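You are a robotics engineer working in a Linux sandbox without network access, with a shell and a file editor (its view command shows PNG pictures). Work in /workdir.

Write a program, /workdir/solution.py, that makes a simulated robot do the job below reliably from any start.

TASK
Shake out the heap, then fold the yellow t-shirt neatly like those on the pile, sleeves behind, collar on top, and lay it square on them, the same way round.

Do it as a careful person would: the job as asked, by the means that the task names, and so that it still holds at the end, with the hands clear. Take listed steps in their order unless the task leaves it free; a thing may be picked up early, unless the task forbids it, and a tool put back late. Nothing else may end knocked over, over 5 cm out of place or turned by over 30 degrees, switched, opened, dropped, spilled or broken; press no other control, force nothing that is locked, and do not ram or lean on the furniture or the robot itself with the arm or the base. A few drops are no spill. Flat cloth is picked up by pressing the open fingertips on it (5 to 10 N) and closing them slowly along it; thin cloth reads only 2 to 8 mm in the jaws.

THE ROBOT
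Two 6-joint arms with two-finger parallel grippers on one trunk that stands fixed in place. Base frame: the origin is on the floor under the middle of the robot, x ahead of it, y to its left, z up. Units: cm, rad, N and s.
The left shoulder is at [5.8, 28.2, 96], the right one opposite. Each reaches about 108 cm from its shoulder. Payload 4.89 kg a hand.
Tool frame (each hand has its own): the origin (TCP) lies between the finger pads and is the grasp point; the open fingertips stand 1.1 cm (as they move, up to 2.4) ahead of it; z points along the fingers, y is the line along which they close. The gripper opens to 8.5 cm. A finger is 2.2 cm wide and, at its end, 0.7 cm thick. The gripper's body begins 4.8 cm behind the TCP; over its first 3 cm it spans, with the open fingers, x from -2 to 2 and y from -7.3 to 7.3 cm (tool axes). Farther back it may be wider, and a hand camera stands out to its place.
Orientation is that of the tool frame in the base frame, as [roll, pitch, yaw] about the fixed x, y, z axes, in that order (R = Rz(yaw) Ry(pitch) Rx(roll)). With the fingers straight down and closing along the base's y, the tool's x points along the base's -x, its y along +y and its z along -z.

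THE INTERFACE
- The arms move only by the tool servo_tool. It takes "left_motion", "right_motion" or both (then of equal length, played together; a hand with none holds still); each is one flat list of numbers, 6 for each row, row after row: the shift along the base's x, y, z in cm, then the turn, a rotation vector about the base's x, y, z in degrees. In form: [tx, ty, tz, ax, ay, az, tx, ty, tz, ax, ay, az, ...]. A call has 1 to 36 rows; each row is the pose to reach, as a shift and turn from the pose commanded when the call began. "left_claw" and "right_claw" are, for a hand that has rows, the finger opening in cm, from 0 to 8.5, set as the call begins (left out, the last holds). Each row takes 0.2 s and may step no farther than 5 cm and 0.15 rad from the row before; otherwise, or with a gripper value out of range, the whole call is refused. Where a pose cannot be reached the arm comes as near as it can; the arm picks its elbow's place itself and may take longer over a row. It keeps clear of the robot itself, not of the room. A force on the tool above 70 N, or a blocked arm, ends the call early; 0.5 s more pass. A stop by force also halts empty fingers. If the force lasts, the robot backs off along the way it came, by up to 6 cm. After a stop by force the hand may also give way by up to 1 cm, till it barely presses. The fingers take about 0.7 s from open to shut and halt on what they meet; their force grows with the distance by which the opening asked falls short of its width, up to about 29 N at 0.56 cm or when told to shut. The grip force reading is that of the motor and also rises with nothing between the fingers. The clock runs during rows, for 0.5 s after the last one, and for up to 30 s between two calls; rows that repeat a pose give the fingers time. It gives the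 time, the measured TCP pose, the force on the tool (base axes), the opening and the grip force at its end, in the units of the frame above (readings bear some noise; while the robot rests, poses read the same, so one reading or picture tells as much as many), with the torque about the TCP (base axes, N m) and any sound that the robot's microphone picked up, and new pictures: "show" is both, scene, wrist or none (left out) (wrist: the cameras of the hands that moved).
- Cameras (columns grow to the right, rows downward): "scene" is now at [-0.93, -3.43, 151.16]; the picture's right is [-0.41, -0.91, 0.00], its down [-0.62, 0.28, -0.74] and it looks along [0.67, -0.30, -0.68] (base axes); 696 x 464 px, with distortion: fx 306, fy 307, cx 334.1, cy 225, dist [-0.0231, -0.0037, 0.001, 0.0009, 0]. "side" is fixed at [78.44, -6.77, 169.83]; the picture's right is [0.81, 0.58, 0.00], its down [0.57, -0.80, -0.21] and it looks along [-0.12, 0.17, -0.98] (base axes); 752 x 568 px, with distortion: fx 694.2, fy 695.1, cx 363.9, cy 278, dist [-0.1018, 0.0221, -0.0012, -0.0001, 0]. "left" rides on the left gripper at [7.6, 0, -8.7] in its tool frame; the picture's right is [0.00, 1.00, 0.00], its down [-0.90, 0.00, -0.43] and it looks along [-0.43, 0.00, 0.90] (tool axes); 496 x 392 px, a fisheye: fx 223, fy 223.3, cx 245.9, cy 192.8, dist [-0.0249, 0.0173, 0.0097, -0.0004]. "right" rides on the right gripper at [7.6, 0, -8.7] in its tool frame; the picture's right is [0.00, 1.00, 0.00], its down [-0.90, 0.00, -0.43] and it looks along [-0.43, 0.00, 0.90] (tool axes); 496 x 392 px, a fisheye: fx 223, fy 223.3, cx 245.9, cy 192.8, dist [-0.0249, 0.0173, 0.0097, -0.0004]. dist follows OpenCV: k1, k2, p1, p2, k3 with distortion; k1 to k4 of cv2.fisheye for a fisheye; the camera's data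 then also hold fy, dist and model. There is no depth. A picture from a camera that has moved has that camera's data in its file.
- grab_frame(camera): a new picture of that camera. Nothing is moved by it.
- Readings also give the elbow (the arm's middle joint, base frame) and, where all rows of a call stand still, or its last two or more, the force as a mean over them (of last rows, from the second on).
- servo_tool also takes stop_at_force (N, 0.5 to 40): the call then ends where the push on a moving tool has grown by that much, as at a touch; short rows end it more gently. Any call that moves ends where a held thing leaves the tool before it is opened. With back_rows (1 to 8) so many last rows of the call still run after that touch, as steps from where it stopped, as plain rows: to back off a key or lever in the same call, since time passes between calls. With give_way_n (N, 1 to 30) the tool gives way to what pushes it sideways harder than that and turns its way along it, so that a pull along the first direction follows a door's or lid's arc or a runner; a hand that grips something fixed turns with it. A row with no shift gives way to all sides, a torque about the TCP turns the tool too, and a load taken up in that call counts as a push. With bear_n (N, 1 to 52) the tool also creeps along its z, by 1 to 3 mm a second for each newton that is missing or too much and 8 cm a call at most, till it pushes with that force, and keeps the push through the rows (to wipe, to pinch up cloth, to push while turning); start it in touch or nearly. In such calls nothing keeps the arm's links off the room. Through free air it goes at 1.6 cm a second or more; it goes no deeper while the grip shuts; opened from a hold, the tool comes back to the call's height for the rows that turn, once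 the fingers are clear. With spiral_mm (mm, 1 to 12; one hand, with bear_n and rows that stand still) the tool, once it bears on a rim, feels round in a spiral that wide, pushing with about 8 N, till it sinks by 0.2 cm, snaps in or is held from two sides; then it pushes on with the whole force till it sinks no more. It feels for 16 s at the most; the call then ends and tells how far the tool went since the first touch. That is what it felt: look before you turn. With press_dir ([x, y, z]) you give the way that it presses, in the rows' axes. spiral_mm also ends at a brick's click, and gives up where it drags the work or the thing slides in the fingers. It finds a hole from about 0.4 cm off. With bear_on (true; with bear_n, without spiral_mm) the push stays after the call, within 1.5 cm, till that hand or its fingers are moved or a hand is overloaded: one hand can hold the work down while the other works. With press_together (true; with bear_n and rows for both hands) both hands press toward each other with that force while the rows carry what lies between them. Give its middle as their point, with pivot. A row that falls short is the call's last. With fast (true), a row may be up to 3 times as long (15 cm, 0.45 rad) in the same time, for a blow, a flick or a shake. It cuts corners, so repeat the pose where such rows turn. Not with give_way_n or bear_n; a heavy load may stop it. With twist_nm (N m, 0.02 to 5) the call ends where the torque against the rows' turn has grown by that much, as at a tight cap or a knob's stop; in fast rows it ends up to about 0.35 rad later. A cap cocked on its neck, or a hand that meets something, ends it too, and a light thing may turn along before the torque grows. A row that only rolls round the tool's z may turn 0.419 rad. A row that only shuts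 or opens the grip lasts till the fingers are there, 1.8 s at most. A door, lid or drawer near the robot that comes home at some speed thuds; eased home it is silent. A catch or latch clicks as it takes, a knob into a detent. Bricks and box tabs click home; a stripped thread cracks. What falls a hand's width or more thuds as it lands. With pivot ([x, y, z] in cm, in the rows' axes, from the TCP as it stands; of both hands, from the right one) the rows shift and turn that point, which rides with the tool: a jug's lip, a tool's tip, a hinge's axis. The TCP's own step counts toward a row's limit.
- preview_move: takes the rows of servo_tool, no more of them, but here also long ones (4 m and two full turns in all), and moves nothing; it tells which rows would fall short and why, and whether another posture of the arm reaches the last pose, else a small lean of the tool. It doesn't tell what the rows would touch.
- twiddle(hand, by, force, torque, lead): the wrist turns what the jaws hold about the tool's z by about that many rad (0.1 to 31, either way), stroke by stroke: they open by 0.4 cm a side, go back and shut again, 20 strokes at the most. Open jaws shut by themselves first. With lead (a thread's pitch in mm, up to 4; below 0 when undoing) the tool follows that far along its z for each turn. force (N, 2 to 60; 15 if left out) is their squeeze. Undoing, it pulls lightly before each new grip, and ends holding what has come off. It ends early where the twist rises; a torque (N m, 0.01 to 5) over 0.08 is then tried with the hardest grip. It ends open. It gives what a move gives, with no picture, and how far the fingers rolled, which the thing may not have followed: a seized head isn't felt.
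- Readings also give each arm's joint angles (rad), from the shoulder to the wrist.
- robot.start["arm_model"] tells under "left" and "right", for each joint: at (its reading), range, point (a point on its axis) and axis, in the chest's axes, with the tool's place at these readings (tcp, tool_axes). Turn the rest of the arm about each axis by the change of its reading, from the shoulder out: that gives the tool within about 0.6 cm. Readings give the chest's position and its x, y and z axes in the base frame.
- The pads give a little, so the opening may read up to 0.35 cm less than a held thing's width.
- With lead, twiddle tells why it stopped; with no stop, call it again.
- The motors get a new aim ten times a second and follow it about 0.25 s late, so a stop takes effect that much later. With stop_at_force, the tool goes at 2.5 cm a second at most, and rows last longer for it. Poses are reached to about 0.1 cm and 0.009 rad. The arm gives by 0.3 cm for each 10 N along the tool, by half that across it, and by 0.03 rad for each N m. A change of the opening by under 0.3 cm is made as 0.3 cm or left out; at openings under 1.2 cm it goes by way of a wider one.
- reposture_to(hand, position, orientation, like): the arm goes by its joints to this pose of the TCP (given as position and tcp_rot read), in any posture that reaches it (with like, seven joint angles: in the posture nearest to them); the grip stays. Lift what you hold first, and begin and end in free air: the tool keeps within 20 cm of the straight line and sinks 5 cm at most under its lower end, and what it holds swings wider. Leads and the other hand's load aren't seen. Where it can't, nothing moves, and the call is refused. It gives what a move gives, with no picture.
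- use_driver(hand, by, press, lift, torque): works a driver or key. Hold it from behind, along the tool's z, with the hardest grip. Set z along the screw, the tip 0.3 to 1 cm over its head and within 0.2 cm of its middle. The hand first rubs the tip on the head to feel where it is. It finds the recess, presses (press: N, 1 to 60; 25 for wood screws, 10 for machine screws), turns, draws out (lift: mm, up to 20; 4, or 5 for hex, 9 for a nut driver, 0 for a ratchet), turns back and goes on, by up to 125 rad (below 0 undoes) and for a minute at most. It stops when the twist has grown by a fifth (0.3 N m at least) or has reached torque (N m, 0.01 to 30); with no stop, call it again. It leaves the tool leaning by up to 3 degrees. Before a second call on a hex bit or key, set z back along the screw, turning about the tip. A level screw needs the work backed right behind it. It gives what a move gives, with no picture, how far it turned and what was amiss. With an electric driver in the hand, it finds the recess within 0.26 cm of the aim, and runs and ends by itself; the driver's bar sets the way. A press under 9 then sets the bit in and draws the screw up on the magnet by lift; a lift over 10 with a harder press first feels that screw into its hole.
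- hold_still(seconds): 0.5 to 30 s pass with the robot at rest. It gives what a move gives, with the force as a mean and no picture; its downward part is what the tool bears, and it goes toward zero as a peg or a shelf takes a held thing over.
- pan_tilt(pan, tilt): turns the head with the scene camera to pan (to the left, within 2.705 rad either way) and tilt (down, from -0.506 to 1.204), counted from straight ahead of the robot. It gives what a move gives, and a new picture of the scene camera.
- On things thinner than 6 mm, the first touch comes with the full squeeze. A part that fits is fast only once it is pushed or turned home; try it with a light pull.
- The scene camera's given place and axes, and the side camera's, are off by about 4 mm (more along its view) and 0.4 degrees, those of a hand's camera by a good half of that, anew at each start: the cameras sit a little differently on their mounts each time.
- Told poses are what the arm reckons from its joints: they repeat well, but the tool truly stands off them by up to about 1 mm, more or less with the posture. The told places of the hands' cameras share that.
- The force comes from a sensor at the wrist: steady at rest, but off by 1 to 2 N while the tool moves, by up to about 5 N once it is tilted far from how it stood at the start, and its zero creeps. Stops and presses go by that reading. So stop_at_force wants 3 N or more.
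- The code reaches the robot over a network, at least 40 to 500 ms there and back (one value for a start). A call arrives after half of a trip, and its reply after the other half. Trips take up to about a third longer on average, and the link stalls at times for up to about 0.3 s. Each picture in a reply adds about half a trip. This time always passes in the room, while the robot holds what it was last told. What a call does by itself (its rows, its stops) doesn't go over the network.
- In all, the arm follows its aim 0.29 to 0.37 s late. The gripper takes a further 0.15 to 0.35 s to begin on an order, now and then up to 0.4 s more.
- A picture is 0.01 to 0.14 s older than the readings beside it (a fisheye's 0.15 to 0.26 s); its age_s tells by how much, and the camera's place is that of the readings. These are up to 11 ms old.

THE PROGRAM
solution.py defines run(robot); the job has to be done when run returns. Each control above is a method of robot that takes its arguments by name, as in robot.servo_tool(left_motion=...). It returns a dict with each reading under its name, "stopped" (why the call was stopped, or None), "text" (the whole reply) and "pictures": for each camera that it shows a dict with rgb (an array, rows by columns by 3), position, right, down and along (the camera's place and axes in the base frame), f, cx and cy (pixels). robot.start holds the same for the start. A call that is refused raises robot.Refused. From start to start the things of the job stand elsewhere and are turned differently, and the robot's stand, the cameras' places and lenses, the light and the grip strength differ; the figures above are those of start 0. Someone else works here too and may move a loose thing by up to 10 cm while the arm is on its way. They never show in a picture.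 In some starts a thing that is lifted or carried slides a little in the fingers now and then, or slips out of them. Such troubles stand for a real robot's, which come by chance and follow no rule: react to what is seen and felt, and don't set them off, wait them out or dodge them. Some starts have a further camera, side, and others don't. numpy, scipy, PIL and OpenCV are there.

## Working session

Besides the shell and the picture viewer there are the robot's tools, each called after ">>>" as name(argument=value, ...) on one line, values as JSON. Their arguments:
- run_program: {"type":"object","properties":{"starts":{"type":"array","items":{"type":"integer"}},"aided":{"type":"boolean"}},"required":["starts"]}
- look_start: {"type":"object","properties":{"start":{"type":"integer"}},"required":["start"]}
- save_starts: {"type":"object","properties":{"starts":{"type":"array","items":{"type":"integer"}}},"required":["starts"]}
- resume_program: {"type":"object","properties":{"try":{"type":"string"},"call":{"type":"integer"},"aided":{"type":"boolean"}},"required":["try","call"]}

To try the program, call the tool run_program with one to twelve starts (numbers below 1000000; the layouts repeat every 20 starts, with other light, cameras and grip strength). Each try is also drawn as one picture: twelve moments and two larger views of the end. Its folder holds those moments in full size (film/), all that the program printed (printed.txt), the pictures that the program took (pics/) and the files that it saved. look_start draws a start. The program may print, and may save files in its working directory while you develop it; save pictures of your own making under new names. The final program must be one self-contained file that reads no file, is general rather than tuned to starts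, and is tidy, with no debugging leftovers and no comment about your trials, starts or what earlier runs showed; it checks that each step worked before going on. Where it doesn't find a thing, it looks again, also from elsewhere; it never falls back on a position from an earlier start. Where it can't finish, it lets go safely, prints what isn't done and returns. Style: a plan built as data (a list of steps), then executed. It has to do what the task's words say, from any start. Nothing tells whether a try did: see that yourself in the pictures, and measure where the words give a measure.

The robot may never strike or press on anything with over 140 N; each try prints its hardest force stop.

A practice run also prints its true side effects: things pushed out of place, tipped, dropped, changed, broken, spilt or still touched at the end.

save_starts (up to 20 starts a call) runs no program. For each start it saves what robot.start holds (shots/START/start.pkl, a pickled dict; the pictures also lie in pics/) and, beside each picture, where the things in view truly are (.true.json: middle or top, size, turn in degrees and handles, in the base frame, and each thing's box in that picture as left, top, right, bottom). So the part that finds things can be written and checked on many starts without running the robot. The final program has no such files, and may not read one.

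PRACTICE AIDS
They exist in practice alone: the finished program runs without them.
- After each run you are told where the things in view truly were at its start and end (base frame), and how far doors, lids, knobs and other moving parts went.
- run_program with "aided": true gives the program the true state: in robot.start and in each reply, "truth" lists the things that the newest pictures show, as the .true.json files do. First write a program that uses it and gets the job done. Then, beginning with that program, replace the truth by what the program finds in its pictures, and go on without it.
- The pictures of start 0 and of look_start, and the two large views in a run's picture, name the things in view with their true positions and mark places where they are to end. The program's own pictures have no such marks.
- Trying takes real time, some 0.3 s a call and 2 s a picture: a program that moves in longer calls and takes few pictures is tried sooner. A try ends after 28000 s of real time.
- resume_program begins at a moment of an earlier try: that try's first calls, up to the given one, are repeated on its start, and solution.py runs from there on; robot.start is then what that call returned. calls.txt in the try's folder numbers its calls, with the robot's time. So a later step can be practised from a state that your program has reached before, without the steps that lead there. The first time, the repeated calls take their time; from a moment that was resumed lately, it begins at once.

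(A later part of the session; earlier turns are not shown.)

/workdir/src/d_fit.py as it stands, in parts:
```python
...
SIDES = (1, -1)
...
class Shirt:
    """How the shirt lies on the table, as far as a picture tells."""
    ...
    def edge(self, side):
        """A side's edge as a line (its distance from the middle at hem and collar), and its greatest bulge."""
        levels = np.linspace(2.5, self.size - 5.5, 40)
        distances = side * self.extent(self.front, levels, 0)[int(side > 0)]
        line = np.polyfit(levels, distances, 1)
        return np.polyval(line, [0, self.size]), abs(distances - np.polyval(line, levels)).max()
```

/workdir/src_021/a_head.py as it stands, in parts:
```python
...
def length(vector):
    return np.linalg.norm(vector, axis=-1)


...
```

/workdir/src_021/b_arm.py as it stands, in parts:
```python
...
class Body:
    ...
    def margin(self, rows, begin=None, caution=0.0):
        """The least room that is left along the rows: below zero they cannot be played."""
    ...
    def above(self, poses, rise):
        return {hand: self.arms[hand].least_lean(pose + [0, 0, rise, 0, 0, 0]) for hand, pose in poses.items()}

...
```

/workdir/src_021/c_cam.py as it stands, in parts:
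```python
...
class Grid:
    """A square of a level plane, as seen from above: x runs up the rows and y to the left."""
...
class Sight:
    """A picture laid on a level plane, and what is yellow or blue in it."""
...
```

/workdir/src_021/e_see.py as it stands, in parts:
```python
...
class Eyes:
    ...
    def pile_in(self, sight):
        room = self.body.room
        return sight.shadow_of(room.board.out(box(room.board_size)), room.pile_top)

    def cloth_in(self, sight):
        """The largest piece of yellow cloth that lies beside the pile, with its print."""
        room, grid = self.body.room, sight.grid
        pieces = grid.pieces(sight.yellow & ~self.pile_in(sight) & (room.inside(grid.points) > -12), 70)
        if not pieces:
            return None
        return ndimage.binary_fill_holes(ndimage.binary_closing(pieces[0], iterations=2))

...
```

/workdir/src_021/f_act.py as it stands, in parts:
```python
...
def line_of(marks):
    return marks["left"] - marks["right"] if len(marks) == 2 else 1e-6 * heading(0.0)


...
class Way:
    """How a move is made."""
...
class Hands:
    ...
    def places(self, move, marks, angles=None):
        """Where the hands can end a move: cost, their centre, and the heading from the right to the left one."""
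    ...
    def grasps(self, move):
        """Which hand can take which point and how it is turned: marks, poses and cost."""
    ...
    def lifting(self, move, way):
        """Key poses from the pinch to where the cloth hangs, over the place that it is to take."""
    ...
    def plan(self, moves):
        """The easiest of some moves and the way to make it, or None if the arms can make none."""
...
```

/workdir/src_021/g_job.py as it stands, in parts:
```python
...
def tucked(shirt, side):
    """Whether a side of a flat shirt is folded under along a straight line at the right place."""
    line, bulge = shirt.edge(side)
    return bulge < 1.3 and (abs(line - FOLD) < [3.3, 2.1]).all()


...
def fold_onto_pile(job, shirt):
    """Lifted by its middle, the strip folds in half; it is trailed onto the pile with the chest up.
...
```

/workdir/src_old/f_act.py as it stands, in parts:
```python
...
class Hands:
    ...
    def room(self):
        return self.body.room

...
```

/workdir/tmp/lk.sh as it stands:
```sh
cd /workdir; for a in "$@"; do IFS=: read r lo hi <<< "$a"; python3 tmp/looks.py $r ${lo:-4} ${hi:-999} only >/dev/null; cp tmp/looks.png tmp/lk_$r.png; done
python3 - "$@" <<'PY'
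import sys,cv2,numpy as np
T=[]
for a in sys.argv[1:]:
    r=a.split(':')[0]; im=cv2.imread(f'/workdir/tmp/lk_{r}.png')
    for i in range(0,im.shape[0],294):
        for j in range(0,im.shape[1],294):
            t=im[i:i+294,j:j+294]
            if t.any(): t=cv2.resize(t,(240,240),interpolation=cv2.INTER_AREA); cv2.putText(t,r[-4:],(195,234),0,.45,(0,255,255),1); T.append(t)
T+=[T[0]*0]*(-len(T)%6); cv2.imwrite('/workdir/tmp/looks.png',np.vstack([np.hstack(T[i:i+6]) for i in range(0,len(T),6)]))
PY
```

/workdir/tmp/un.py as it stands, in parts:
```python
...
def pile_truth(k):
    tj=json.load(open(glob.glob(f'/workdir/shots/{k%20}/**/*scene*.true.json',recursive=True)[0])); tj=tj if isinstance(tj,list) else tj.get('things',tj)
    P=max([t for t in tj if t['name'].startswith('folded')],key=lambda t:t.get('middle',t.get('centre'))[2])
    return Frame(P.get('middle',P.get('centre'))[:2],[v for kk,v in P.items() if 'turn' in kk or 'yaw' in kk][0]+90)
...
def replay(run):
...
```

```bash
cd /workdir && cat src/d_fit.py src/e_see.py
```

```text
# ---------------------------------------------------------------- the shape of a t-shirt

# Half the outline of a t-shirt that lies flat: across from its middle, and up from its hem.
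PATTERN = np.array([(0, 0), (17.6, 0), (17.6, 28.8), (21, 27.6), (26.3, 36.3), (14.6, 43.6), (6.5, 46.8),
                    (5.8, 47.8), (3, 46.3), (0, 45.9)])
HALF_WIDTH, SHIRT_LENGTH = PATTERN[1, 0], PATTERN[:, 1].max()
CHEST = 22.0   # from the print's middle to the collar's tips
SIDES = (1, -1)


def mirrored(points):
    return np.vstack([points, np.asarray(points)[::-1] * [-1, 1]])


def refine(misses, guesses, scales):
    fits = [optimize.least_squares(lambda step: misses(guess + step * scales), np.ones(len(scales)), loss="cauchy",
                                   f_scale=0.6, diff_step=0.05, max_nfev=20) for guess in np.subtract(guesses, scales)]
    best = int(np.argmin([fit.cost for fit in fits]))
    return guesses[best] + (fits[best].x - 1) * scales, fits[best].fun


def find_print(sight, within):
    """The middle of the print within a mask, and the heading from its dark part to its red one."""
    grid = sight.grid
    ink = ndimage.binary_opening(within & sight.seen & ~sight.yellow, iterations=2)
    around = sight.yellow & (grid.depth(ink) > -2.5)
    if not around.any():
        return None, None
    dark = (sight.red < 0.2) & (sight.blue > -0.17) & (sight.light < np.median(sight.light[around]) - 0.35)
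    reds, darks = grid.pieces(ink & (sight.red > 0.33), 4), grid.pieces(ink & dark, 12)
    if not reds and not darks:
        return None, None
    middles = [grid.points[pieces[0]].mean(0) for pieces in (reds, darks) if pieces]
    whole = len(middles) == 2 and 4 < length(middles[0] - middles[1]) < 10
    return np.mean(middles, 0), bearing(middles[0] - middles[1]) if whole else None


class Shirt:
    """How the shirt lies on the table, as far as a picture tells."""

    def __init__(self, sight, mask, pile):
        self.sight, self.grid, self.mask = sight, sight.grid, mask
        self.depth, self.area = self.grid.depth(mask), self.grid.area(mask)
        self.plain_to_see = (-self.grid.depth(pile & sight.yellow) - 0.5).clip(0, 1)
        self.outline = spaced(self.grid.outline(mask), 0.5)
        self.centre = self.grid.points[mask].mean(0)
        self.print, self.print_yaw = find_print(sight, mask)
        self.skirt = self.fit_skirt() if self.area > 850 else None
        self.front, self.size = self.fit_front() if self.print_yaw is not None else (None, 0.0)

    def within(self, points):
        return self.grid.at(self.depth, points)

    def off_outline(self, points):
        """How far points are from the outline, as far as it can be told from the pile."""
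        return self.within(points) * self.grid.at(self.plain_to_see, points)

    def creases(self):
        """The points at which the cloth is darker than round about them."""
        cloth = ndimage.binary_erosion(self.sight.yellow & (self.depth > 0.6), iterations=3).astype(np.float32)
        near, far = (cv2.GaussianBlur(self.sight.light * cloth, (0, 0), blur)
                     / (cv2.GaussianBlur(cloth, (0, 0), blur) + 1e-6) for blur in (1.5, 6.0))
        return self.grid.points[(cloth > 0) & (near - far < -0.06)]

    def inset(self, point, distance):
        """A place a little inside a point of the outline, and the heading into the cloth there."""
        near = self.mask & (length(self.grid.points - point) < 4.5)
        inward = unit(self.grid.points[near].mean(0) - point)
        return point + distance * inward, bearing(inward)

    def tips(self):
        """The middles and areas of the narrow ends that stick out of a heap."""
        narrow = ndimage.binary_opening(self.mask & ~self.grid.opened(self.mask, 2.6), iterations=2)
        return [(self.grid.points[piece].mean(0), self.grid.area(piece)) for piece in self.grid.pieces(narrow, 0.4)]

    def corners(self):
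        """The two points of the outline that are farthest apart, and the one farthest from their line."""
        gaps = length(self.outline[:, None] - self.outline)
        first, second = self.outline[list(np.unravel_index(gaps.argmax(), gaps.shape))]
        return first, second, self.outline[abs((self.outline - first) @ across(second - first)).argmax()]

    def sleeves(self):
        """For each sleeve that lies free beside the notch of its armpit: its tip and the end away from the hem."""
        ends, pairs = np.array(self.corners()[:2]), []
        hull = np.sort(cv2.convexHull(self.outline.astype(np.float32), returnPoints=False)[:, 0])
        for first, last in zip(hull, np.roll(hull, -1)):
            bay = np.roll(self.outline, -first, 0)[:(last - first) % len(self.outline) + 1]
            depths = abs((bay - bay[0]) @ unit(across(bay[-1] - bay[0])))
            pit = bay[depths.argmax()]
            cuff, hem = sorted(bay[[0, -1]], key=lambda point: length(point - pit))
            near = self.outline[(length(self.outline - cuff) < 11) & ((self.outline - pit) @ (cuff - hem) >= 0)]
            asides = abs((near - ends[0]) @ unit(across(ends[1] - ends[0])))
            if depths.max() > 3 and length(cuff - pit) < 13 < length(cuff - ends).min() and asides.max() > 11:
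                pairs.append((near[asides.argmax()], ends[(ends @ (cuff - hem)).argmax()]))
        return pairs

    def extent(self, frame, places, axis):
        """Where the cloth begins and ends along one axis of a frame, at places on the other."""
        steps = np.arange(-32.0, 56.0, 0.2)
        points = np.stack(np.broadcast_arrays(steps, np.reshape(places, (-1, 1)))[::1 - 2 * axis], -1)
        cloth = self.within(frame.out(points)) > 0
        return steps[cloth.argmax(1)] * cloth.any(1), steps[::-1][cloth[:, ::-1].argmax(1)] * cloth.any(1)

    def skirt_guesses(self, edges):
        """The few poses at which the hem and the sides next to it fit the outline best."""
        bare = mirrored(spaced([(0.5, -3), (HALF_WIDTH + 3, -3), (HALF_WIDTH + 3, 18)], 3.0, False))
        inner = lattice(np.arange(-13, 14, 6.5), np.arange(4, 23, 6.0))
        shifts = lattice(np.arange(-6, 7, 2.0), np.arange(-28, -11, 2.0))[:, None]
        trials = []
        for yaw in np.arange(0, 360, 6.0):
            frame = Frame(self.centre, yaw)
            on, off, under = (self.within(frame.out(part + shifts)) for part in (edges, bare, inner))
            cost = abs(on).clip(0, 3).mean(1) + (off + 1).clip(0, 3).mean(1) + (1 - under).clip(0, 3).mean(1)
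            if self.print is not None:
                cost += 0.15 * abs(frame.into(self.print)[0] - shifts[:, 0, 0])
            if self.print_yaw is not None:
                cost += abs(wrap(yaw - self.print_yaw)) > 50
            trials.append((cost.min(), *frame.out(shifts[cost.argmin(), 0]), yaw))
        trials = np.array(trials)
        peaks = trials[trials[:, 0] == ndimage.minimum_filter1d(trials[:, 0], 11, mode="wrap")]
        return peaks[np.argsort(peaks[:, 0])[:4], 1:]

    def fit_skirt(self):
        """The frame in which the hem and the sides next to it lie open, if they do.

        The print tells which edge is the hem; where it does not show, the hem is the edge far from the creases."""
        edges = mirrored(spaced([(0.5, 0), (HALF_WIDTH, 0), (HALF_WIDTH, 20)], 1.5, False))
        creases, best, least = self.creases(), None, 2.65
        for guess in self.skirt_guesses(edges):
            pose, misses = refine(lambda pose: self.within(Frame(pose[:2], pose[2]).out(edges)), guess[None], [1, 1, 3])
            frame = Frame(pose[:2], pose[2])
            corners = frame.into(self.hem_corners(frame))
            if self.print_yaw is None:
                doubt = 3 * ((frame.into(creases)[:, 1] < 12).sum() + 16) / (len(creases) + 64)
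            else:
                doubt = 0.3 + abs(wrap(frame.yaw - self.print_yaw)) / 13
            doubt += abs(misses).clip(0, 4).mean()
            if corners[0, 0] - corners[1, 0] < 36.5 and abs(corners[:, 1] - 1).max() < 3.0 and doubt < least:
                best, least = frame, doubt
        return best

    def hem_corners(self, frame):
        aside, up = frame.into(self.outline).T
        return self.outline[[np.argmax(side * aside - 1.1 * up) for side in SIDES]]

    def fit_front(self):
        """If the shirt lies face up at full length: its frame, from print, collar and hem, and that length."""
        hem = spaced([(-7.5, 0), (7.5, 0)], 1.0, False)
        collar = mirrored(spaced([(8.0, 46.2), *PATTERN[6:]], 0.7, False)) - [0, SHIRT_LENGTH]
        sides = lattice([-HALF_WIDTH, HALF_WIDTH], [3, 6, 9, 12])

        def misses(pose):
            frame, (size, hem_skew, collar_skew) = Frame(pose[:2], pose[2]), pose[3:]
            edges = np.vstack([hem + hem[:, ::-1] * hem_skew, collar + collar[:, :1] * [0, collar_skew] + [0, size]])
            priors = [2 * frame.into(self.print)[0], 5 * hem_skew, 8 * collar_skew, 0.2 * (size - SHIRT_LENGTH)]
            return np.concatenate([self.off_outline(frame.out(edges)), priors,
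                                   self.off_outline(frame.out(sides)).clip(-2.5, 2.5)])

        guesses = []
        for turn in (-8, 0, 8):
            frame = Frame(self.print, self.print_yaw + turn)
            low, high = (np.median(ends) for ends in self.extent(frame, [-2, 0, 2], 1))
            if self.grid.at(self.plain_to_see, frame.out([0, low])) < 1:
                low = high + 1.8 - SHIRT_LENGTH
            guesses.append([*frame.out([0, low]), frame.yaw, high - low + 1.8, 0, 0])
        pose, miss = refine(misses, np.array(guesses), np.array([1, 1, 2, 1, 0.05, 0.05]))
        frame, size = Frame(pose[:2], pose[2]), pose[3]
        whole = abs(size - SHIRT_LENGTH + 0.6) < 4.2 and abs(size - frame.into(self.print)[1] - CHEST) < 2.0
        flat = abs(miss[:-len(sides)]).mean() < 0.5 and abs(pose[4:]).max() < 0.22
        return (frame, size) if whole and flat else (None, 0.0)

    def edge(self, side):
        """A side's edge as a line (its distance from the middle at hem and collar), and its greatest bulge."""
        levels = np.linspace(2.5, self.size - 5.5, 40)
        distances = side * self.extent(self.front, levels, 0)[int(side > 0)]
        line = np.polyfit(levels, distances, 1)
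        return np.polyval(line, [0, self.size]), abs(distances - np.polyval(line, levels)).max()

# ---------------------------------------------------------------- looking

USUAL_TABLE = 75.0
LOOKOUTS = ((52, 25), (48, -12), (48, 65), (72, 20))


def find_board(sights):
    """The points of the blue board that lies under something yellow."""
    grid = sights[0].grid
    azure, yellow = (np.any([getattr(sight, colour) for sight in sights], 0) for colour in ("azure", "yellow"))
    rims = [azure & (grid.depth(piece) > -5) for piece in grid.pieces(yellow, 80)]
    rim = max(rims, key=np.sum, default=azure & False)
    pieces = grid.pieces(rim, 3)
    return grid.points[np.any(pieces, 0)] if pieces and grid.area(rim) > 15 else None


def find_level(pictures, grid, heights, chosen):
    """The height at which two pictures agree best on the cells that `chosen` picks from each."""
    def likeness(height):
        sights = [Sight(grid, picture, height) for picture in pictures]
        cells = ndimage.binary_erosion(chosen(sights[0]) & chosen(sights[1]), iterations=3)
        a, b = ((sight.tint - cv2.GaussianBlur(sight.tint, (0, 0), 2.0))[cells] * [1, 1, 0.5] for sight in sights)
        return (a * b).sum() / np.sqrt((a * a).sum() * (b * b).sum() + 1e-9)

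    rough = max(heights, key=likeness)
    return max(rough + np.arange(-0.8, 0.9, 0.2), key=likeness)


def find_edge(sights, start, way, stretch):
    """How far from a point the table goes on in a direction, judged along a stretch across it."""
    steps = np.arange(0.0, 100.0, 0.5)
    lines = start + steps[:, None, None] * way + np.arange(*stretch, 1.0)[:, None] * across(way)
    strength, known = np.zeros(len(steps)), np.zeros(len(steps), bool)
    for sight in sights:
        grid = sight.grid
        plain = grid.at(grid.depth(sight.seen & ~sight.yellow & ~sight.azure), lines) > 2
        change = np.dstack([grid.at(layer, lines + way) - grid.at(layer, lines - way)
                            for layer in (sight.red, sight.blue, 0.3 * sight.light)])
        for k in np.flatnonzero(plain.sum(1) >= 20):
            along = length(ndimage.uniform_filter1d(change[k, plain[k]], 5, axis=0))
            strength[k], known[k] = max(strength[k], np.percentile(along, 30)), True
    found = np.flatnonzero(strength > 0.075)
    if len(found):
        return steps[found[0] + strength[found[0]:found[0] + 5].argmax()]
    return steps[known].max() if known.any() else 0.0


def survey(pictures, centre):
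    """The room, from two pictures of one camera on either side of the pile and one of the other."""
    def bare(sight):
        return sight.seen & (sight.grid.depth(sight.yellow | sight.azure) < -1.5)

    def cloth(sight):
        return sight.seen & (sight.grid.depth(sight.yellow) > -2.5) & (length(sight.grid.points - centre) < 17)

    height = find_level(pictures[:2], Grid(centre, 48, 1.5), USUAL_TABLE + np.arange(-12, 12.5, 1.0), bare)
    points = find_board([Sight(Grid(centre, 36, 4), picture, height + 0.7) for picture in pictures[:2]])
    if points is None:
        raise Setback("the pile is not to be seen")
    board, size = rectangle(points, 0.0)
    centre = board.origin
    top = find_level(pictures[:2], Grid(centre, 20, 3), height + np.arange(1.0, 16.0, 0.8), cloth)
    grid = Grid(centre + [20, 25], 95, 2)
    sights = [Sight(grid, picture, height) for picture in pictures]
    rim = size.max() / 2
    front, back, right, left = (
        centre[axis] + sign * (rim + find_edge(sights, centre + sign * rim * way, sign * way, stretch))
        for axis, sign, way, stretch in ((0, -1, heading(0), (-45, 25)), (0, 1, heading(0), (-25, 45)),
                                         (1, -1, heading(90), (-12, 50)), (1, 1, heading(90), (-50, 12))))
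    room = Room(height, front, back, right, left, board, size, top + 1.2, np.zeros((0, 2)))
    odd = np.any([sight.seen & ((sight.blue - sight.red > 0.35) | (sight.light < -1.0))
                  & (grid.depth(sight.yellow) < -6) for sight in sights[:2]], 0)
    odd &= (room.inside(grid.points) > 3) & (room.off_pile(grid.points) > 4)
    for piece in grid.pieces(ndimage.binary_closing(odd, iterations=4), 12):
        room.clutter = np.vstack([room.clutter, spaced(grid.outline(piece), 4.0)])
    return room, sights


@dataclass
class Top:
    """The top of the pile, in the board's frame."""
    bounds: np.ndarray   # its lowest and its highest coordinates
    bulk: np.ndarray     # the same for its edges without what sticks out
    mark: np.ndarray     # where its print is, if that shows


class Eyes:
    """Takes the hands' cameras to where they see something."""

    def __init__(self, body):
        self.body = body
        self.mounts = {}
        for hand in HANDS:
            picture, back = body.state["pictures"][hand], body.turn(hand).inv()
            self.mounts[hand] = (back.apply(picture["position"] - np.array(body.state[hand + "_position"])),
                                 back.apply([picture[axis] for axis in ("right", "down", "along")]))

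    def picture(self, hand):
        """The picture of a hand's camera that came with the last reply."""
        picture = self.body.state["pictures"][hand]
        return dict(picture, opening=self.body.width(hand), ground=ground_tint(picture))

    def from_above(self, places):
        """Pictures from hands that hang high over places on the table."""
        goals = {hand: self.body.arms[hand].least_lean([*place, USUAL_TABLE + 46, 0, 0, 0])
                 for hand, place in places.items()}
        self.body.transit(goals, claw=8.5, rest=1, show="wrist")
        return [self.picture(hand) for hand in places]

    def find_room(self):
        picture = self.picture("left")
        for lookout in (*LOOKOUTS, None):
            points = find_board([Sight(Grid(picture["position"], 70, 2), picture, USUAL_TABLE)])
            if points is not None:
                break
            if lookout is None:
                raise Setback("the pile is not to be seen")
            picture, = self.from_above({"left": lookout})
        centre = (points.min(0) + points.max(0)) / 2
        pictures = self.from_above({"left": centre + [-2, -20]})
        pictures += self.from_above({"left": centre + [12, 26], "right": centre + [10, -24]})
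        self.body.room, sights = survey(pictures, centre)
        return sights

    def look(self, points, height, distance, over=None):
        """A picture of points at a height, from as nearly over a place (or their middle) as can be."""
        body = self.body
        centre = (points.min(0) + points.max(0)) / 2 if over is None else over
        best = None
        for hand, arm in body.arms.items():
            azimuth = arm.azimuth(centre)
            out, aside, rise, yaw = lattice(range(-20, 13, 4), [-8.0, 0.0, 8.0], [0, 5, 10, 15], range(-90, 91, 45)).T
            places = Frame(centre, azimuth).out(np.column_stack([aside, out]))
            poses = arm.least_lean(np.column_stack([places, height + distance + rise, azimuth + yaw, 0 * places]))
            axes = np.stack(tool_axes(poses), 1)
            eyes = poses[:, :3] + self.mounts[hand][0] @ axes
            offsets = (at_height(points, height) - eyes[:, None]) @ np.swapaxes(self.mounts[hand][1] @ axes, 1, 2)
            gaps = np.minimum.reduce([arm.wrist(poses)[3], body.room.clearance(*arm.balls(poses)), body.apart(
                *(poses if other == hand else body.parked(other) for other in HANDS)) - 1])
            cost = 500 * np.maximum(0.03 - in_view(lens(offsets)).min(1), 0) + length(eyes[:, :2] - centre)
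            cost += 0.5 * rise + 0.06 * abs(yaw) + 1e3 * (gaps < 0)
            if best is None or cost.min() < best[0]:
                best = cost.min(), hand, poses[cost.argmin()]
        body.transit({best[1]: best[2]}, claw=8.5, rest=1, show="wrist")
        return self.picture(best[1])

    def pile_in(self, sight):
        room = self.body.room
        return sight.shadow_of(room.board.out(box(room.board_size)), room.pile_top)

    def cloth_in(self, sight):
        """The largest piece of yellow cloth that lies beside the pile, with its print."""
        room, grid = self.body.room, sight.grid
        pieces = grid.pieces(sight.yellow & ~self.pile_in(sight) & (room.inside(grid.points) > -12), 70)
        if not pieces:
            return None
        return ndimage.binary_fill_holes(ndimage.binary_closing(pieces[0], iterations=2))

    def pile_moved(self, picture):
        """Whether a picture shows the board outside its known place; if so it is found anew."""
        room = self.body.room
        grid = Grid(room.board.origin, 32, 4)
        off = room.off_pile(grid.points)
        if grid.area(Sight(grid, picture, room.height + 1.1).azure & (off > 1.5) & (off < 10)) < 15:
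            return False
        picture = self.look(room.board.out(box(room.board_size + 16)), room.height, 42)
        points = find_board([Sight(grid, picture, room.height + 1.1)])
        if points is not None:
            board, size = rectangle(points, room.board.yaw)
            if abs(size - room.board_size).max() < 3.0:
                room.board = board
        return True

    def find_shirt(self, outline):
        """Looks where the shirt should be, and elsewhere till the whole of it is in view.

        Gives None if there is no cloth beside the pile."""
        room, shirt = self.body.room, None
        places = [[(room.front + room.back) / 2, y] for y in np.linspace(room.right + 20, min(room.left - 20, 95), 3)]
        for attempt in range(7):
            picture = self.look(outline, room.height, 26 + 4 * min(attempt, 3))
            self.pile_moved(picture)
            grid = Grid((outline.min(0) + outline.max(0)) / 2, 48, 4)
            sight = Sight(grid, picture, room.height + 0.9)
            mask = self.cloth_in(sight)
            if mask is not None:
                shirt = Shirt(sight, mask, self.pile_in(sight))
                if grid.depth(np.pad(sight.seen[1:-1, 1:-1], 1))[mask].min() > 0.7:
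                    break
                outline = spaced(grid.outline(grid.depth(mask) > -5), 6.0)
            elif places:
                outline = places.pop(0) + box([60, 60])
            else:
                break
        return shirt

    def view_pile(self, rise, margin, *places):
        """Measures the pile, up to a margin round its board and at a height over its top.

        Each part is taken from the picture that was made most nearly over it."""
        room = self.body.room
        for _ in range(3):
            outline, height = room.board.out(box(room.board_size + 6)), room.pile_top + rise
            pictures = [self.look(outline, height, 26, room.board.out(place)) for place in places]
            if not self.pile_moved(pictures[-1]):
                break
        grid = Grid(room.board.origin, 30, 5)
        sights = [Sight(grid, picture, height) for picture in pictures]
        nearest = np.argmin([length(grid.points - sight.picture["position"][:2]) + 1e3 * ~sight.seen
                             for sight in sights], 0)
        yellow = np.choose(nearest, [sight.yellow for sight in sights]) & (room.off_pile(grid.points) < margin)
        pieces = [piece for piece in grid.pieces(grid.opened(yellow, 0.3), 100)
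                  if room.off_pile(grid.points[piece].mean(0)) < 0]
        if not pieces:
            raise Setback("the pile is not to be seen")
        mark, _ = find_print(sights[0], grid.fill(grid.points[pieces[0]]))
        cloth = room.board.into(grid.points[pieces[0]])
        lines = [(cloth[:, axis], np.round(cloth[:, 1 - axis])) for axis in (0, 1)]
        bulk = [[np.median([end(values[line == k]) for k in np.unique(line)]) for values, line in lines]
                for end in (np.min, np.max)]
        mark = None if mark is None else room.board.into(mark)
        return Top(np.array([cloth.min(0), cloth.max(0)]), np.array(bulk), mark)

    def still_there(self, shirt, hand, point):
        """Whether a hand that hangs over a point sees the cloth there as it lay."""
        grid = Grid(point, 7, 3)
        sight = Sight(grid, self.picture(hand), self.body.room.height + 0.9)
        cells = sight.seen & (shirt.within(grid.points) > 1.0) & (length(grid.points - point) < 7)
        return grid.area(cells) < 6 or sight.yellow[cells].mean() > 0.55
```

```bash
cd /workdir && bash tmp/lk.sh 021_start2011:60 021_start2019:60 2>&1 | tail -3; cat tmp/ends.py; python3 tmp/ends.py 021 2>&1 | tail -20
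```

```text
exec(open('/workdir/tmp/un.py').read())
ims=[]
for run in sorted(sum([[os.path.basename(d) for d in glob.glob(f'/workdir/runs/{p}*')] for p in sys.argv[1:]],[])):
    if 'Done' not in open(f'/workdir/runs/{run}/printed.txt').read(): continue
    k=int(run.split('start')[1]); F=pile_truth(k); P=pics(run)
    ns=sorted({p['n'] for p in P})[-2:]
    last=[min([p for p in P if p['n']==n],key=lambda p:length(p['position'][:2]-F.origin)) for n in ns]
    S=11; u,v=np.meshgrid(np.arange(-17,17,1/S),np.arange(18,-18,-1/S)); pts=F.out(np.dstack([u,v]))
    views=[]
    for p in last:
        pix,seen=project(p,at_height(pts,80.3)); pix=pix.astype(np.float32)
        views.append((cv2.remap(p['rgb'],pix[...,0],pix[...,1],cv2.INTER_CUBIC),length(pts-p['position'][:2])+1e3*~seen))
    im=np.where((views[0][1]<views[1][1])[...,None],views[0][0],views[1][0])[...,::-1].copy()
    for d,c in ((0,(0,140,0)),(2.5,(0,0,255))):
        cv2.rectangle(im,(int((17-10.75-d)*S),int((18-12.2-d)*S)),(int((17+10.75+d)*S),int((18+12.2+d)*S)),c,1)
    cv2.putText(im,str(k),(3,14),0,.5,(255,255,255),1); ims.append(im)
cv2.imwrite('/workdir/tmp/ends.png',tile(ims,4 if len(ims)>9 else 3))
```

View /workdir/tmp/looks.png

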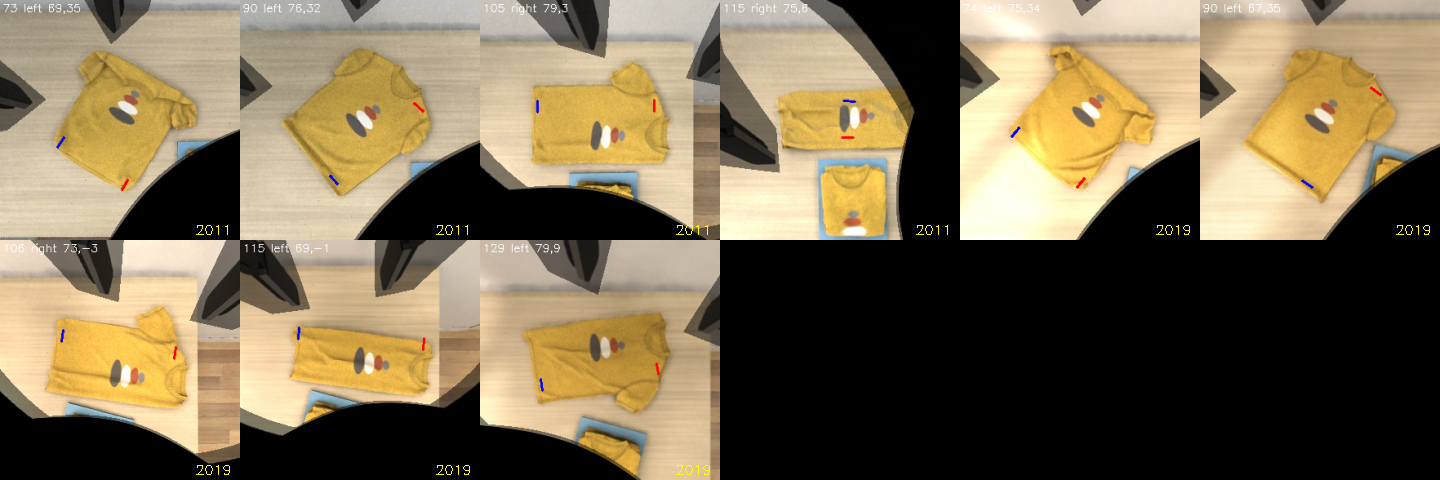

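View /workdir/tmp/ends.png

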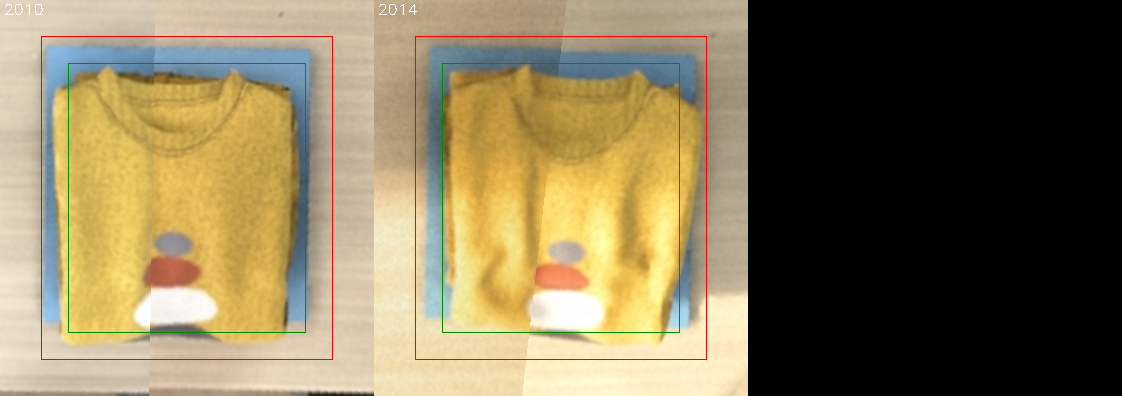

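```bash
cd /workdir && cat > tmp/rej.py <<'EOF'
exec(open('/workdir/tmp/un.py').read())
for run,ns in (('021_start2011',[(105,'right'),(115,'right')]),('021_start2019',[(106,'right'),(115,'left'),(129,'left')])):
    job,P,get,shirt=replay(run)
    for n,c in ns:
        s=shirt(n,c)
        print(run,n,s.front is not None,round(s.size,1),[ (np.round(s.edge(k)[0],1).tolist(),round(s.edge(k)[1],1)) for k in (-1,1)] if s.front else '')
EOF
python3 tmp/rej.py; sed 's/if .Done. not in.*continue/pass/' tmp/ends.py > tmp/ends_all.py; python3 tmp/ends_all.py 021_start2011; ls runs/021_start2011; tail -5 runs/021_start2011/calls.txt | cut -c1-200
```

```text
021_start2011 105 True 48.8 [([15.8, 23.9], np.float64(6.2)), ([9.7, 9.8], np.float64(0.2))]
021_start2011 115 False 0.0 
021_start2019 106 True 49.3 [([16.0, 22.3], np.float64(9.2)), ([8.7, 10.3], np.float64(0.3))]
021_start2019 115 True 49.2 [([10.0, 9.7], np.float64(0.4)), ([9.4, 9.8], np.float64(0.2))]
021_start2019 129 True 49.5 [([8.8, 9.2], np.float64(0.5)), ([16.0, 22.7], np.float64(6.1))]
calls.txt
film
film.png
pics
printed.txt
solution.py
98 327.7 s servo_tool
99 329.3 s servo_tool
100 330.5 s servo_tool
101 336.4 s servo_tool
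102 341.5 s servo_tool
```

View /workdir/tmp/ends.png

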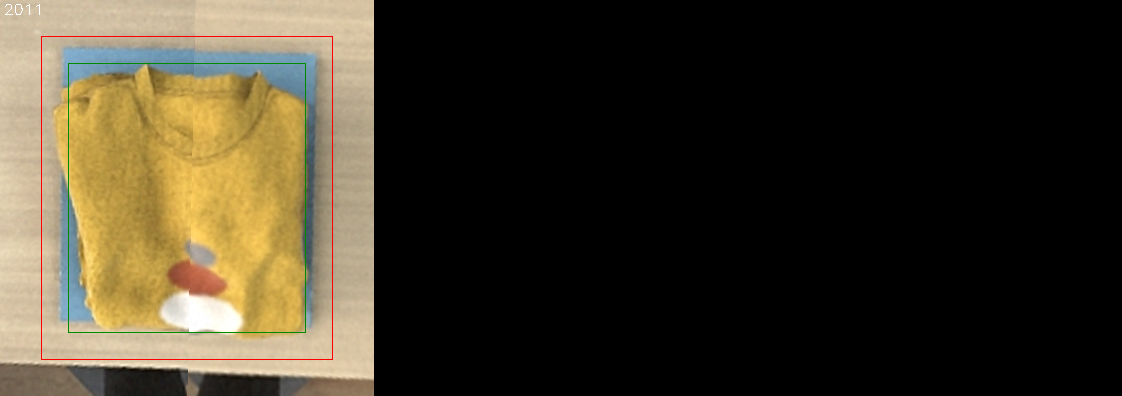

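```bash
cd /workdir && cat > tmp/rej.py <<'EOF'
exec(open('/workdir/tmp/un.py').read())
job,P,get,shirt=replay('021_start2019')
print(vars(job.room), job.room.board.origin, job.room.board.yaw)
print([(p['n'],p['cam'],p['position'].round().tolist()) for p in P if 100<p['n']<132])
s=shirt(115,'left')
print([tucked(s,k) for k in SIDES])
F=pile_truth(19)
job.measure_pile=lambda: None; job.pile=F
mv=fold_onto_pile(job,s); print(len(mv))
H=job.hands
for m in mv:
    for marks,choices in H.grasps(m):
        for (cost,centre,angle),(poses,strain) in itertools.product(H.places(m,marks),choices):
            w=Way(poses,marks,centre,angle,length(line_of(marks)))
            print(m.swerve,m.retreat,round(m.cost),round(strain,1),{h:p.round().tolist() for h,p in poses.items()},round(H.margin(m,w,job.body.above(poses,9.0),poses,*H.lifting(m,w)),1))
print(H.plan(mv) is not None)
EOF
python3 tmp/rej.py; sed -n '75,100p' runs/021_start2019/calls.txt | cut -c1-150
```

```text
{'height': 73.6, 'front': np.float64(22.52631126651638), 'back': np.float64(103.82506042700462), 'right': np.float64(-30.36905979742527), 'left': np.float64(120.92968936306296), 'board': <__main__.Frame object at 0x7f50ca580050>, 'board_size': array([23.96436611, 28.79874916]), 'pile_top': np.float64(79.2), 'clutter': array([[ 76.92568585, 102.03031478],
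       [ 74.63979981, 104.81620082],
       [ 71.79325361, 107.66274702],
       [ 71.04120125, 109.03031478],
       [ 67.86792815, 109.97255708],
       [ 64.72848872, 110.22751191],
       [ 62.15671665, 113.03031478],
       [ 61.94960987, 111.05423881],
       [ 58.96942918, 109.53031478],
       [ 58.88774746, 108.06825317],
       [ 61.88074027, 105.57526036],
       [ 63.18474539, 102.28937432],
       [ 60.33819918, 100.61780145],
       [ 57.84520637, 103.61079426],
       [ 57.93849797, 101.51750266],
       [ 59.37083062,  98.08517001],
       [ 62.01027004,  98.61489898],
       [ 64.85681625,  98.59918438],
       [ 66.42568585,  95.2234072 ],
       [ 68.07503493,  97.17966386],
       [ 71.06802774,  98.38797289],
       [ 74.32418481,  96.53031478],
       [ 75.13979981,  98.74442875]])} [41.92568585  8.53031478] -15.109580993652344
[(104, 'left', [42.0, 68.0, 117.0]), (104, 'right', [72.0, -8.0, 108.0]), (106, 'left', [43.0, 67.0, 117.0]), (106, 'right', [68.0, -9.0, 112.0]), (107, 'left', [83.0, 25.0, 94.0]), (107, 'right', [75.0, -29.0, 94.0]), (115, 'left', [69.0, 1.0, 109.0]), (115, 'right', [50.0, -46.0, 117.0]), (116, 'left', [79.0, 28.0, 94.0]), (116, 'right', [74.0, -31.0, 94.0]), (128, 'left', [67.0, 6.0, 108.0]), (128, 'right', [50.0, -46.0, 117.0]), (129, 'left', [68.0, 7.0, 123.0]), (129, 'right', [50.0, -46.0, 117.0]), (130, 'left', [69.0, 38.0, 94.0]), (130, 'right', [77.0, -18.0, 94.0])]
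[np.True_, np.True_]
5
None 0.0 30 7.4 {'left': [76.0, -4.0, 76.0, -10.0, -20.0, 3.0], 'right': [62.0, -2.0, 76.0, -10.0, 15.0, -3.0]} 0.5
None 0.0 30 2.4 {'left': [75.0, -4.0, 76.0, -182.0, -10.0, 0.0], 'right': [62.0, -2.0, 76.0, -10.0, 15.0, -3.0]} 0.5
None 0.0 30 3.0 {'left': [76.0, -4.0, 76.0, -182.0, -15.0, 1.0], 'right': [62.0, -2.0, 76.0, 170.0, 20.0, -3.0]} 0.4
None 0.0 30 2.1 {'left': [62.0, -2.0, 76.0, -10.0, 15.0, -3.0], 'right': [76.0, -4.0, 76.0, -10.0, -20.0, 3.0]} -7.2
None 0.0 30 21.0 {'left': [62.0, -2.0, 76.0, -190.0, 25.0, -4.0], 'right': [76.0, -4.0, 76.0, -10.0, -25.0, 4.0]} -6.9
None 0.0 30 1.2 {'left': [62.0, -2.0, 76.0, -10.0, 15.0, -3.0], 'right': [75.0, -4.0, 76.0, 170.0, -5.0, 1.0]} -1.9
None 0.0 30 2.1 {'left': [63.0, -2.0, 76.0, -190.0, 5.0, -1.0], 'right': [76.0, -4.0, 76.0, 170.0, -30.0, 5.0]} -1.3
0.0 0.0 0 7.4 {'left': [76.0, -4.0, 76.0, -10.0, -20.0, 3.0], 'right': [62.0, -2.0, 76.0, -10.0, 15.0, -3.0]} 0.5
0.0 0.0 0 2.4 {'left': [75.0, -4.0, 76.0, -182.0, -10.0, 0.0], 'right': [62.0, -2.0, 76.0, -10.0, 15.0, -3.0]} 0.5
0.0 0.0 0 3.0 {'left': [76.0, -4.0, 76.0, -182.0, -15.0, 1.0], 'right': [62.0, -2.0, 76.0, 170.0, 20.0, -3.0]} 0.9
0.0 0.0 0 2.1 {'left': [62.0, -2.0, 76.0, -10.0, 15.0, -3.0], 'right': [76.0, -4.0, 76.0, -10.0, -20.0, 3.0]} -2.9
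0.0 0.0 0 21.0 {'left': [62.0, -2.0, 76.0, -190.0, 25.0, -4.0], 'right': [76.0, -4.0, 76.0, -10.0, -25.0, 4.0]} -6.0
0.0 0.0 0 1.2 {'left': [62.0, -2.0, 76.0, -10.0, 15.0, -3.0], 'right': [75.0, -4.0, 76.0, 170.0, -5.0, 1.0]} -1.4
0.0 0.0 0 2.1 {'left': [63.0, -2.0, 76.0, -190.0, 5.0, -1.0], 'right': [76.0, -4.0, 76.0, 170.0, -30.0, 5.0]} -0.3
0.0 12.0 24 7.4 {'left': [76.0, -4.0, 76.0, -10.0, -20.0, 3.0], 'right': [62.0, -2.0, 76.0, -10.0, 15.0, -3.0]} 0.5
0.0 12.0 24 2.4 {'left': [75.0, -4.0, 76.0, -182.0, -10.0, 0.0], 'right': [62.0, -2.0, 76.0, -10.0, 15.0, -3.0]} 0.5
0.0 12.0 24 3.0 {'left': [76.0, -4.0, 76.0, -182.0, -15.0, 1.0], 'right': [62.0, -2.0, 76.0, 170.0, 20.0, -3.0]} 0.4
0.0 12.0 24 2.1 {'left': [62.0, -2.0, 76.0, -10.0, 15.0, -3.0], 'right': [76.0, -4.0, 76.0, -10.0, -20.0, 3.0]} -2.9
0.0 12.0 24 21.0 {'left': [62.0, -2.0, 76.0, -190.0, 25.0, -4.0], 'right': [76.0, -4.0, 76.0, -10.0, -25.0, 4.0]} -6.0
0.0 12.0 24 1.2 {'left': [62.0, -2.0, 76.0, -10.0, 15.0, -3.0], 'right': [75.0, -4.0, 76.0, 170.0, -5.0, 1.0]} -1.4
0.0 12.0 24 2.1 {'left': [63.0, -2.0, 76.0, -190.0, 5.0, -1.0], 'right': [76.0, -4.0, 76.0, 170.0, -30.0, 5.0]} -0.3
0.35 0.0 14 7.4 {'left': [76.0, -4.0, 76.0, -10.0, -20.0, 3.0], 'right': [62.0, -2.0, 76.0, -10.0, 15.0, -3.0]} 0.5
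0.35 0.0 14 2.4 {'left': [75.0, -4.0, 76.0, -182.0, -10.0, 0.0], 'right': [62.0, -2.0, 76.0, -10.0, 15.0, -3.0]} 0.5
0.35 0.0 14 3.0 {'left': [76.0, -4.0, 76.0, -182.0, -15.0, 1.0], 'right': [62.0, -2.0, 76.0, 170.0, 20.0, -3.0]} 0.6
0.35 0.0 14 2.1 {'left': [62.0, -2.0, 76.0, -10.0, 15.0, -3.0], 'right': [76.0, -4.0, 76.0, -10.0, -20.0, 3.0]} -2.9
0.35 0.0 14 21.0 {'left': [62.0, -2.0, 76.0, -190.0, 25.0, -4.0], 'right': [76.0, -4.0, 76.0, -10.0, -25.0, 4.0]} -6.2
0.35 0.0 14 1.2 {'left': [62.0, -2.0, 76.0, -10.0, 15.0, -3.0], 'right': [75.0, -4.0, 76.0, 170.0, -5.0, 1.0]} -1.4
0.35 0.0 14 2.1 {'left': [63.0, -2.0, 76.0, -190.0, 5.0, -1.0], 'right': [76.0, -4.0, 76.0, 170.0, -30.0, 5.0]} -0.3
0.35 12.0 38 7.4 {'left': [76.0, -4.0, 76.0, -10.0, -20.0, 3.0], 'right': [62.0, -2.0, 76.0, -10.0, 15.0, -3.0]} 0.5
0.35 12.0 38 2.4 {'left': [75.0, -4.0, 76.0, -182.0, -10.0, 0.0], 'right': [62.0, -2.0, 76.0, -10.0, 15.0, -3.0]} 0.5
0.35 12.0 38 3.0 {'left': [76.0, -4.0, 76.0, -182.0, -15.0, 1.0], 'right': [62.0, -2.0, 76.0, 170.0, 20.0, -3.0]} 0.4
0.35 12.0 38 2.1 {'left': [62.0, -2.0, 76.0, -10.0, 15.0, -3.0], 'right': [76.0, -4.0, 76.0, -10.0, -20.0, 3.0]} -2.9
0.35 12.0 38 21.0 {'left': [62.0, -2.0, 76.0, -190.0, 25.0, -4.0], 'right': [76.0, -4.0, 76.0, -10.0, -25.0, 4.0]} -6.1
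0.35 12.0 38 1.2 {'left': [62.0, -2.0, 76.0, -10.0, 15.0, -3.0], 'right': [75.0, -4.0, 76.0, 170.0, -5.0, 1.0]} -1.4
0.35 12.0 38 2.1 {'left': [63.0, -2.0, 76.0, -190.0, 5.0, -1.0], 'right': [76.0, -4.0, 76.0, 170.0, -30.0, 5.0]} -0.3
True
75 261.3 s servo_tool
76 266.1 s servo_tool
77 268.1 s servo_tool
78 273.4 s servo_tool
79 275.3 s servo_tool
80 276.6 s servo_tool
81 279.3 s servo_tool
82 285.0 s servo_tool
83 286.7 s servo_tool
84 288.0 s servo_tool
85 292.1 s servo_tool
86 302.9 s servo_tool
87 304.7 s servo_tool
88 306.0 s servo_tool
89 309.7 s servo_tool
90 314.0 s servo_tool
91 315.9 s servo_tool
92 318.1 s servo_tool
93 323.3 s servo_tool
94 325.2 s servo_tool
95 326.7 s servo_tool
96 331.1 s servo_tool
97 333.3 s servo_tool
98 338.1 s servo_tool
99 339.9 s servo_tool
100 341.2 s servo_tool
```

```bash
cd /workdir && cat > tmp/rej.py <<'EOF'
exec(open('/workdir/tmp/un.py').read())
job,P,get,shirt=replay('021_start2019')
p=get(115,'left')
rng=np.random.default_rng(0)
for h in (73.2,73.6,74,74.4):
  for t in range(4):
    sg=Sight(Grid(np.array([69,-1])+rng.normal(0,1,2),48,4),p,h+0.9); s=Shirt(sg,job.eyes.cloth_in(sg),job.eyes.pile_in(sg))
    print(h,s.front is not None,round(s.size,1),[ (np.round(s.edge(k)[0],1).tolist(),float(round(s.edge(k)[1],1))) for k in (-1,1)] if s.front else '', round(s.front.yaw,1) if s.front else '')
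EOF
python3 tmp/rej.py; python3 tmp/dst.py 021_start2019 2>&1 | tail; cat src/c_cam.py
```

```text
73.2 True 49.5 [([13.1, 9.8], 0.5), ([6.5, 10.1], 0.3)] -93.5
73.2 True 49.5 [([13.0, 9.7], 0.4), ([6.7, 10.1], 0.3)] -93.6
73.2 True 49.7 [([10.3, 9.9], 0.5), ([9.3, 9.9], 0.3)] -96.9
73.2 True 49.5 [([13.1, 9.9], 0.5), ([6.6, 9.9], 0.4)] -93.7
73.6 True 49.0 [([12.7, 9.7], 0.3), ([6.7, 9.8], 0.3)] -93.9
73.6 True 48.9 [([12.8, 9.9], 0.4), ([6.6, 9.7], 0.4)] -94.0
73.6 True 49.0 [([12.8, 9.9], 0.4), ([6.6, 9.7], 0.4)] -93.9
73.6 True 49.0 [([12.8, 9.8], 0.4), ([6.7, 9.8], 0.3)] -93.9
74 True 48.5 [([12.6, 9.8], 0.4), ([6.6, 9.6], 0.3)] -94.1
74 True 48.4 [([12.3, 9.5], 0.3), ([6.9, 9.9], 0.2)] -94.1
74 True 48.4 [([12.4, 9.8], 0.4), ([6.7, 9.6], 0.2)] -94.2
74 True 48.4 [([12.5, 9.7], 0.5), ([6.8, 9.6], 0.3)] -94.1
74.4 True 47.9 [([12.1, 9.3], 0.4), ([6.9, 9.8], 0.3)] -94.0
74.4 True 47.9 [([12.1, 9.5], 0.3), ([6.8, 9.7], 0.3)] -94.2
74.4 True 47.9 [([12.1, 9.6], 0.5), ([6.9, 9.6], 0.3)] -94.4
74.4 True 48.2 [([9.3, 9.6], 0.5), ([9.7, 9.5], 0.2)] -97.8
2019 92 D side+1 at [68. 35.] yaw -36 l(9.6,2.4) tw0 l0 r(9.8,-5.2) tw-0 l16 => [[8.7, 10.3], 0.3]
2019 107 E side-1 at [68. -1.] yaw -96 l(11.2,3.3) tw-0 l0 r(9.6,-6.3) tw-0 l0 => [[10.0, 9.7], 0.4]
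2019 116 E side-1 at [69. -1.] yaw -97 l(6.9,1.1) tw-3 l0 r(8.6,-4.4) tw-4 l0 => [[8.8, 9.2], 0.5]

# ---------------------------------------------------------------- the cameras

def lens(offsets):
    """Where a fisheye shows offsets (right, down, along), in radians from its middle."""
    radius = length(offsets[..., :2])
    return unit(offsets[..., :2]) * np.arctan2(radius, offsets[..., 2])[..., None]


def in_view(angles, opening=8.5):
    """How far directions are from the rim of a hand camera's picture and from the gripper in it."""
    side, down = abs(angles[..., 0]), angles[..., 1]
    inner = 0.038 * opening - 0.04
    finger = np.maximum.reduce([0.04 + 0.008 * opening - down, inner - side,
                                np.minimum(side - inner - 0.15 - 1.2 * down, 0.3 - down)])
    return np.minimum.reduce([1.06 - length(angles), down + 0.85, 0.53 - down, finger])


def project(picture, points):
    """Pixel places of points in a hand camera's picture, and whether it shows them."""
    angles = lens((points - picture["position"]) @ np.array([picture[axis] for axis in ("right", "down", "along")]).T)
    square = (angles ** 2).sum(-1, keepdims=True)
    bent = angles * np.polyval([*picture["dist"][::-1], 1.0], square)
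    pixels = bent * [picture["f"], picture["fy"]] + [picture["cx"], picture["cy"]]
    framed = ((pixels >= 1) & (pixels <= np.subtract(picture["rgb"].shape[1::-1], 2))).all(-1)
    return pixels, framed & (in_view(angles, picture["opening"]) > 0)


class Grid:
    """A square of a level plane, as seen from above: x runs up the rows and y to the left."""

    def __init__(self, centre, half, scale):
        self.scale, self.size = scale, int(2 * half * scale)
        self.corner = np.asarray(centre[:2], float) + half
        steps = np.arange(self.size) / scale
        self.points = self.corner - np.stack(np.meshgrid(steps, steps, indexing="ij"), -1)

    def cells(self, points):
        return (self.corner - points) * self.scale

    def at(self, image, points):
        cells = np.moveaxis(self.cells(np.asarray(points, float)), -1, 0)
        return ndimage.map_coordinates(image, cells.reshape(2, -1), order=1, mode="nearest").reshape(cells.shape[1:])

    def view(self, picture, height):
        """The picture laid on the plane at a height, and the cells that it shows."""
        pixels, seen = project(picture, at_height(self.points, height))
        pixels = pixels.astype(np.float32)
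        return cv2.remap(picture["rgb"], pixels[..., 0], pixels[..., 1], cv2.INTER_CUBIC).astype(np.float32), seen

    def fill(self, points):
        """The cells within the convex hull of points."""
        mask = np.zeros((self.size, self.size), np.uint8)
        hull = cv2.convexHull(np.round(self.cells(points)[:, ::-1] * 16).astype(np.int32))
        return cv2.fillConvexPoly(mask, hull, 1, shift=4) > 0

    def outline(self, mask):
        contours = cv2.findContours(mask.astype(np.uint8), cv2.RETR_EXTERNAL, cv2.CHAIN_APPROX_NONE)[0]
        return self.corner - max(contours, key=len)[:, 0, ::-1] / self.scale

    def depth(self, mask):
        """Distance from the mask's edge: above zero inside it, below zero outside."""
        inner, outer = (cv2.distanceTransform(m.astype(np.uint8), cv2.DIST_L2, 5) for m in (mask, ~mask))
        return np.where(mask, inner - 0.5, 0.5 - outer) / self.scale

    def area(self, mask):
        return mask.sum() / self.scale ** 2

    def opened(self, mask, radius):
        """The mask without the parts that are too narrow for a disc."""
        core = self.depth(mask) > radius
        return mask & (self.depth(core) >= -radius) if core.any() else core

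    def pieces(self, mask, least):
        """The mask's connected parts of at least an area, the largest first."""
        labels, count = ndimage.label(mask)
        sizes = np.bincount(labels.ravel(), minlength=count + 1)[1:] / self.scale ** 2
        return [labels == k + 1 for k in np.argsort(-sizes) if sizes[k] >= least]


def tints(image):
    """For each cell, the logarithms of red and blue against green, and that of green."""
    red, green, blue = np.moveaxis(np.log(cv2.GaussianBlur(image, (0, 0), 0.7).clip(0) + 4), -1, 0)
    return np.dstack([red - green, blue - green, green])


class Sight:
    """A picture laid on a level plane, and what is yellow or blue in it."""

    def __init__(self, grid, picture, height):
        self.grid, self.picture, self.height = grid, picture, height
        self.image, self.seen = grid.view(picture, height)
        self.tint = tints(self.image)
        self.red, self.blue, self.light = np.moveaxis(self.tint - picture["ground"], -1, 0)
        glare = np.clip((self.image[..., 1] - 170) / 60, 0, 1)
        self.yellow = self.seen & (self.blue < 0.12 * glare - 0.32) & (self.red < 0.33) & (self.light > -1.7)
        self.azure = self.seen & (self.blue - self.red > 0.55) & (self.light > -1.2)

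    def shadow_of(self, polygon, top):
        """The cells that a block on the plane covers in this view."""
        eye = self.picture["position"]
        cast = eye[:2] + (polygon - eye[:2]) * (eye[2] - self.height) / (eye[2] - top)
        return self.grid.fill(np.vstack([polygon, cast]))


def ground_tint(picture):
    """The tint of the table: the commonest one of the warm, fairly light parts of a picture."""
    tint = tints(picture["rgb"].astype(np.float32))[::3, ::3].reshape(-1, 3)
    warmth = tint[:, 0] - tint[:, 1]
    wood = (warmth > 0.12) & (tint[:, 1] > -0.45) & (tint[:, 2] > np.percentile(tint[:, 2], 55))
    return np.median(tint[wood] if wood.sum() > 200 else tint, 0)


def rectangle(points, yaw):
    """The smallest rectangle round points: its frame, turned as near as can be to a heading, and size."""
    angle = cv2.minAreaRect(points.astype(np.float32))[2]
    frame = Frame([0, 0], yaw + wrap(angle - yaw, 90))
    low, high = frame.into(points).min(0), frame.into(points).max(0)
    return Frame(frame.out((low + high) / 2), frame.yaw), high - low
```

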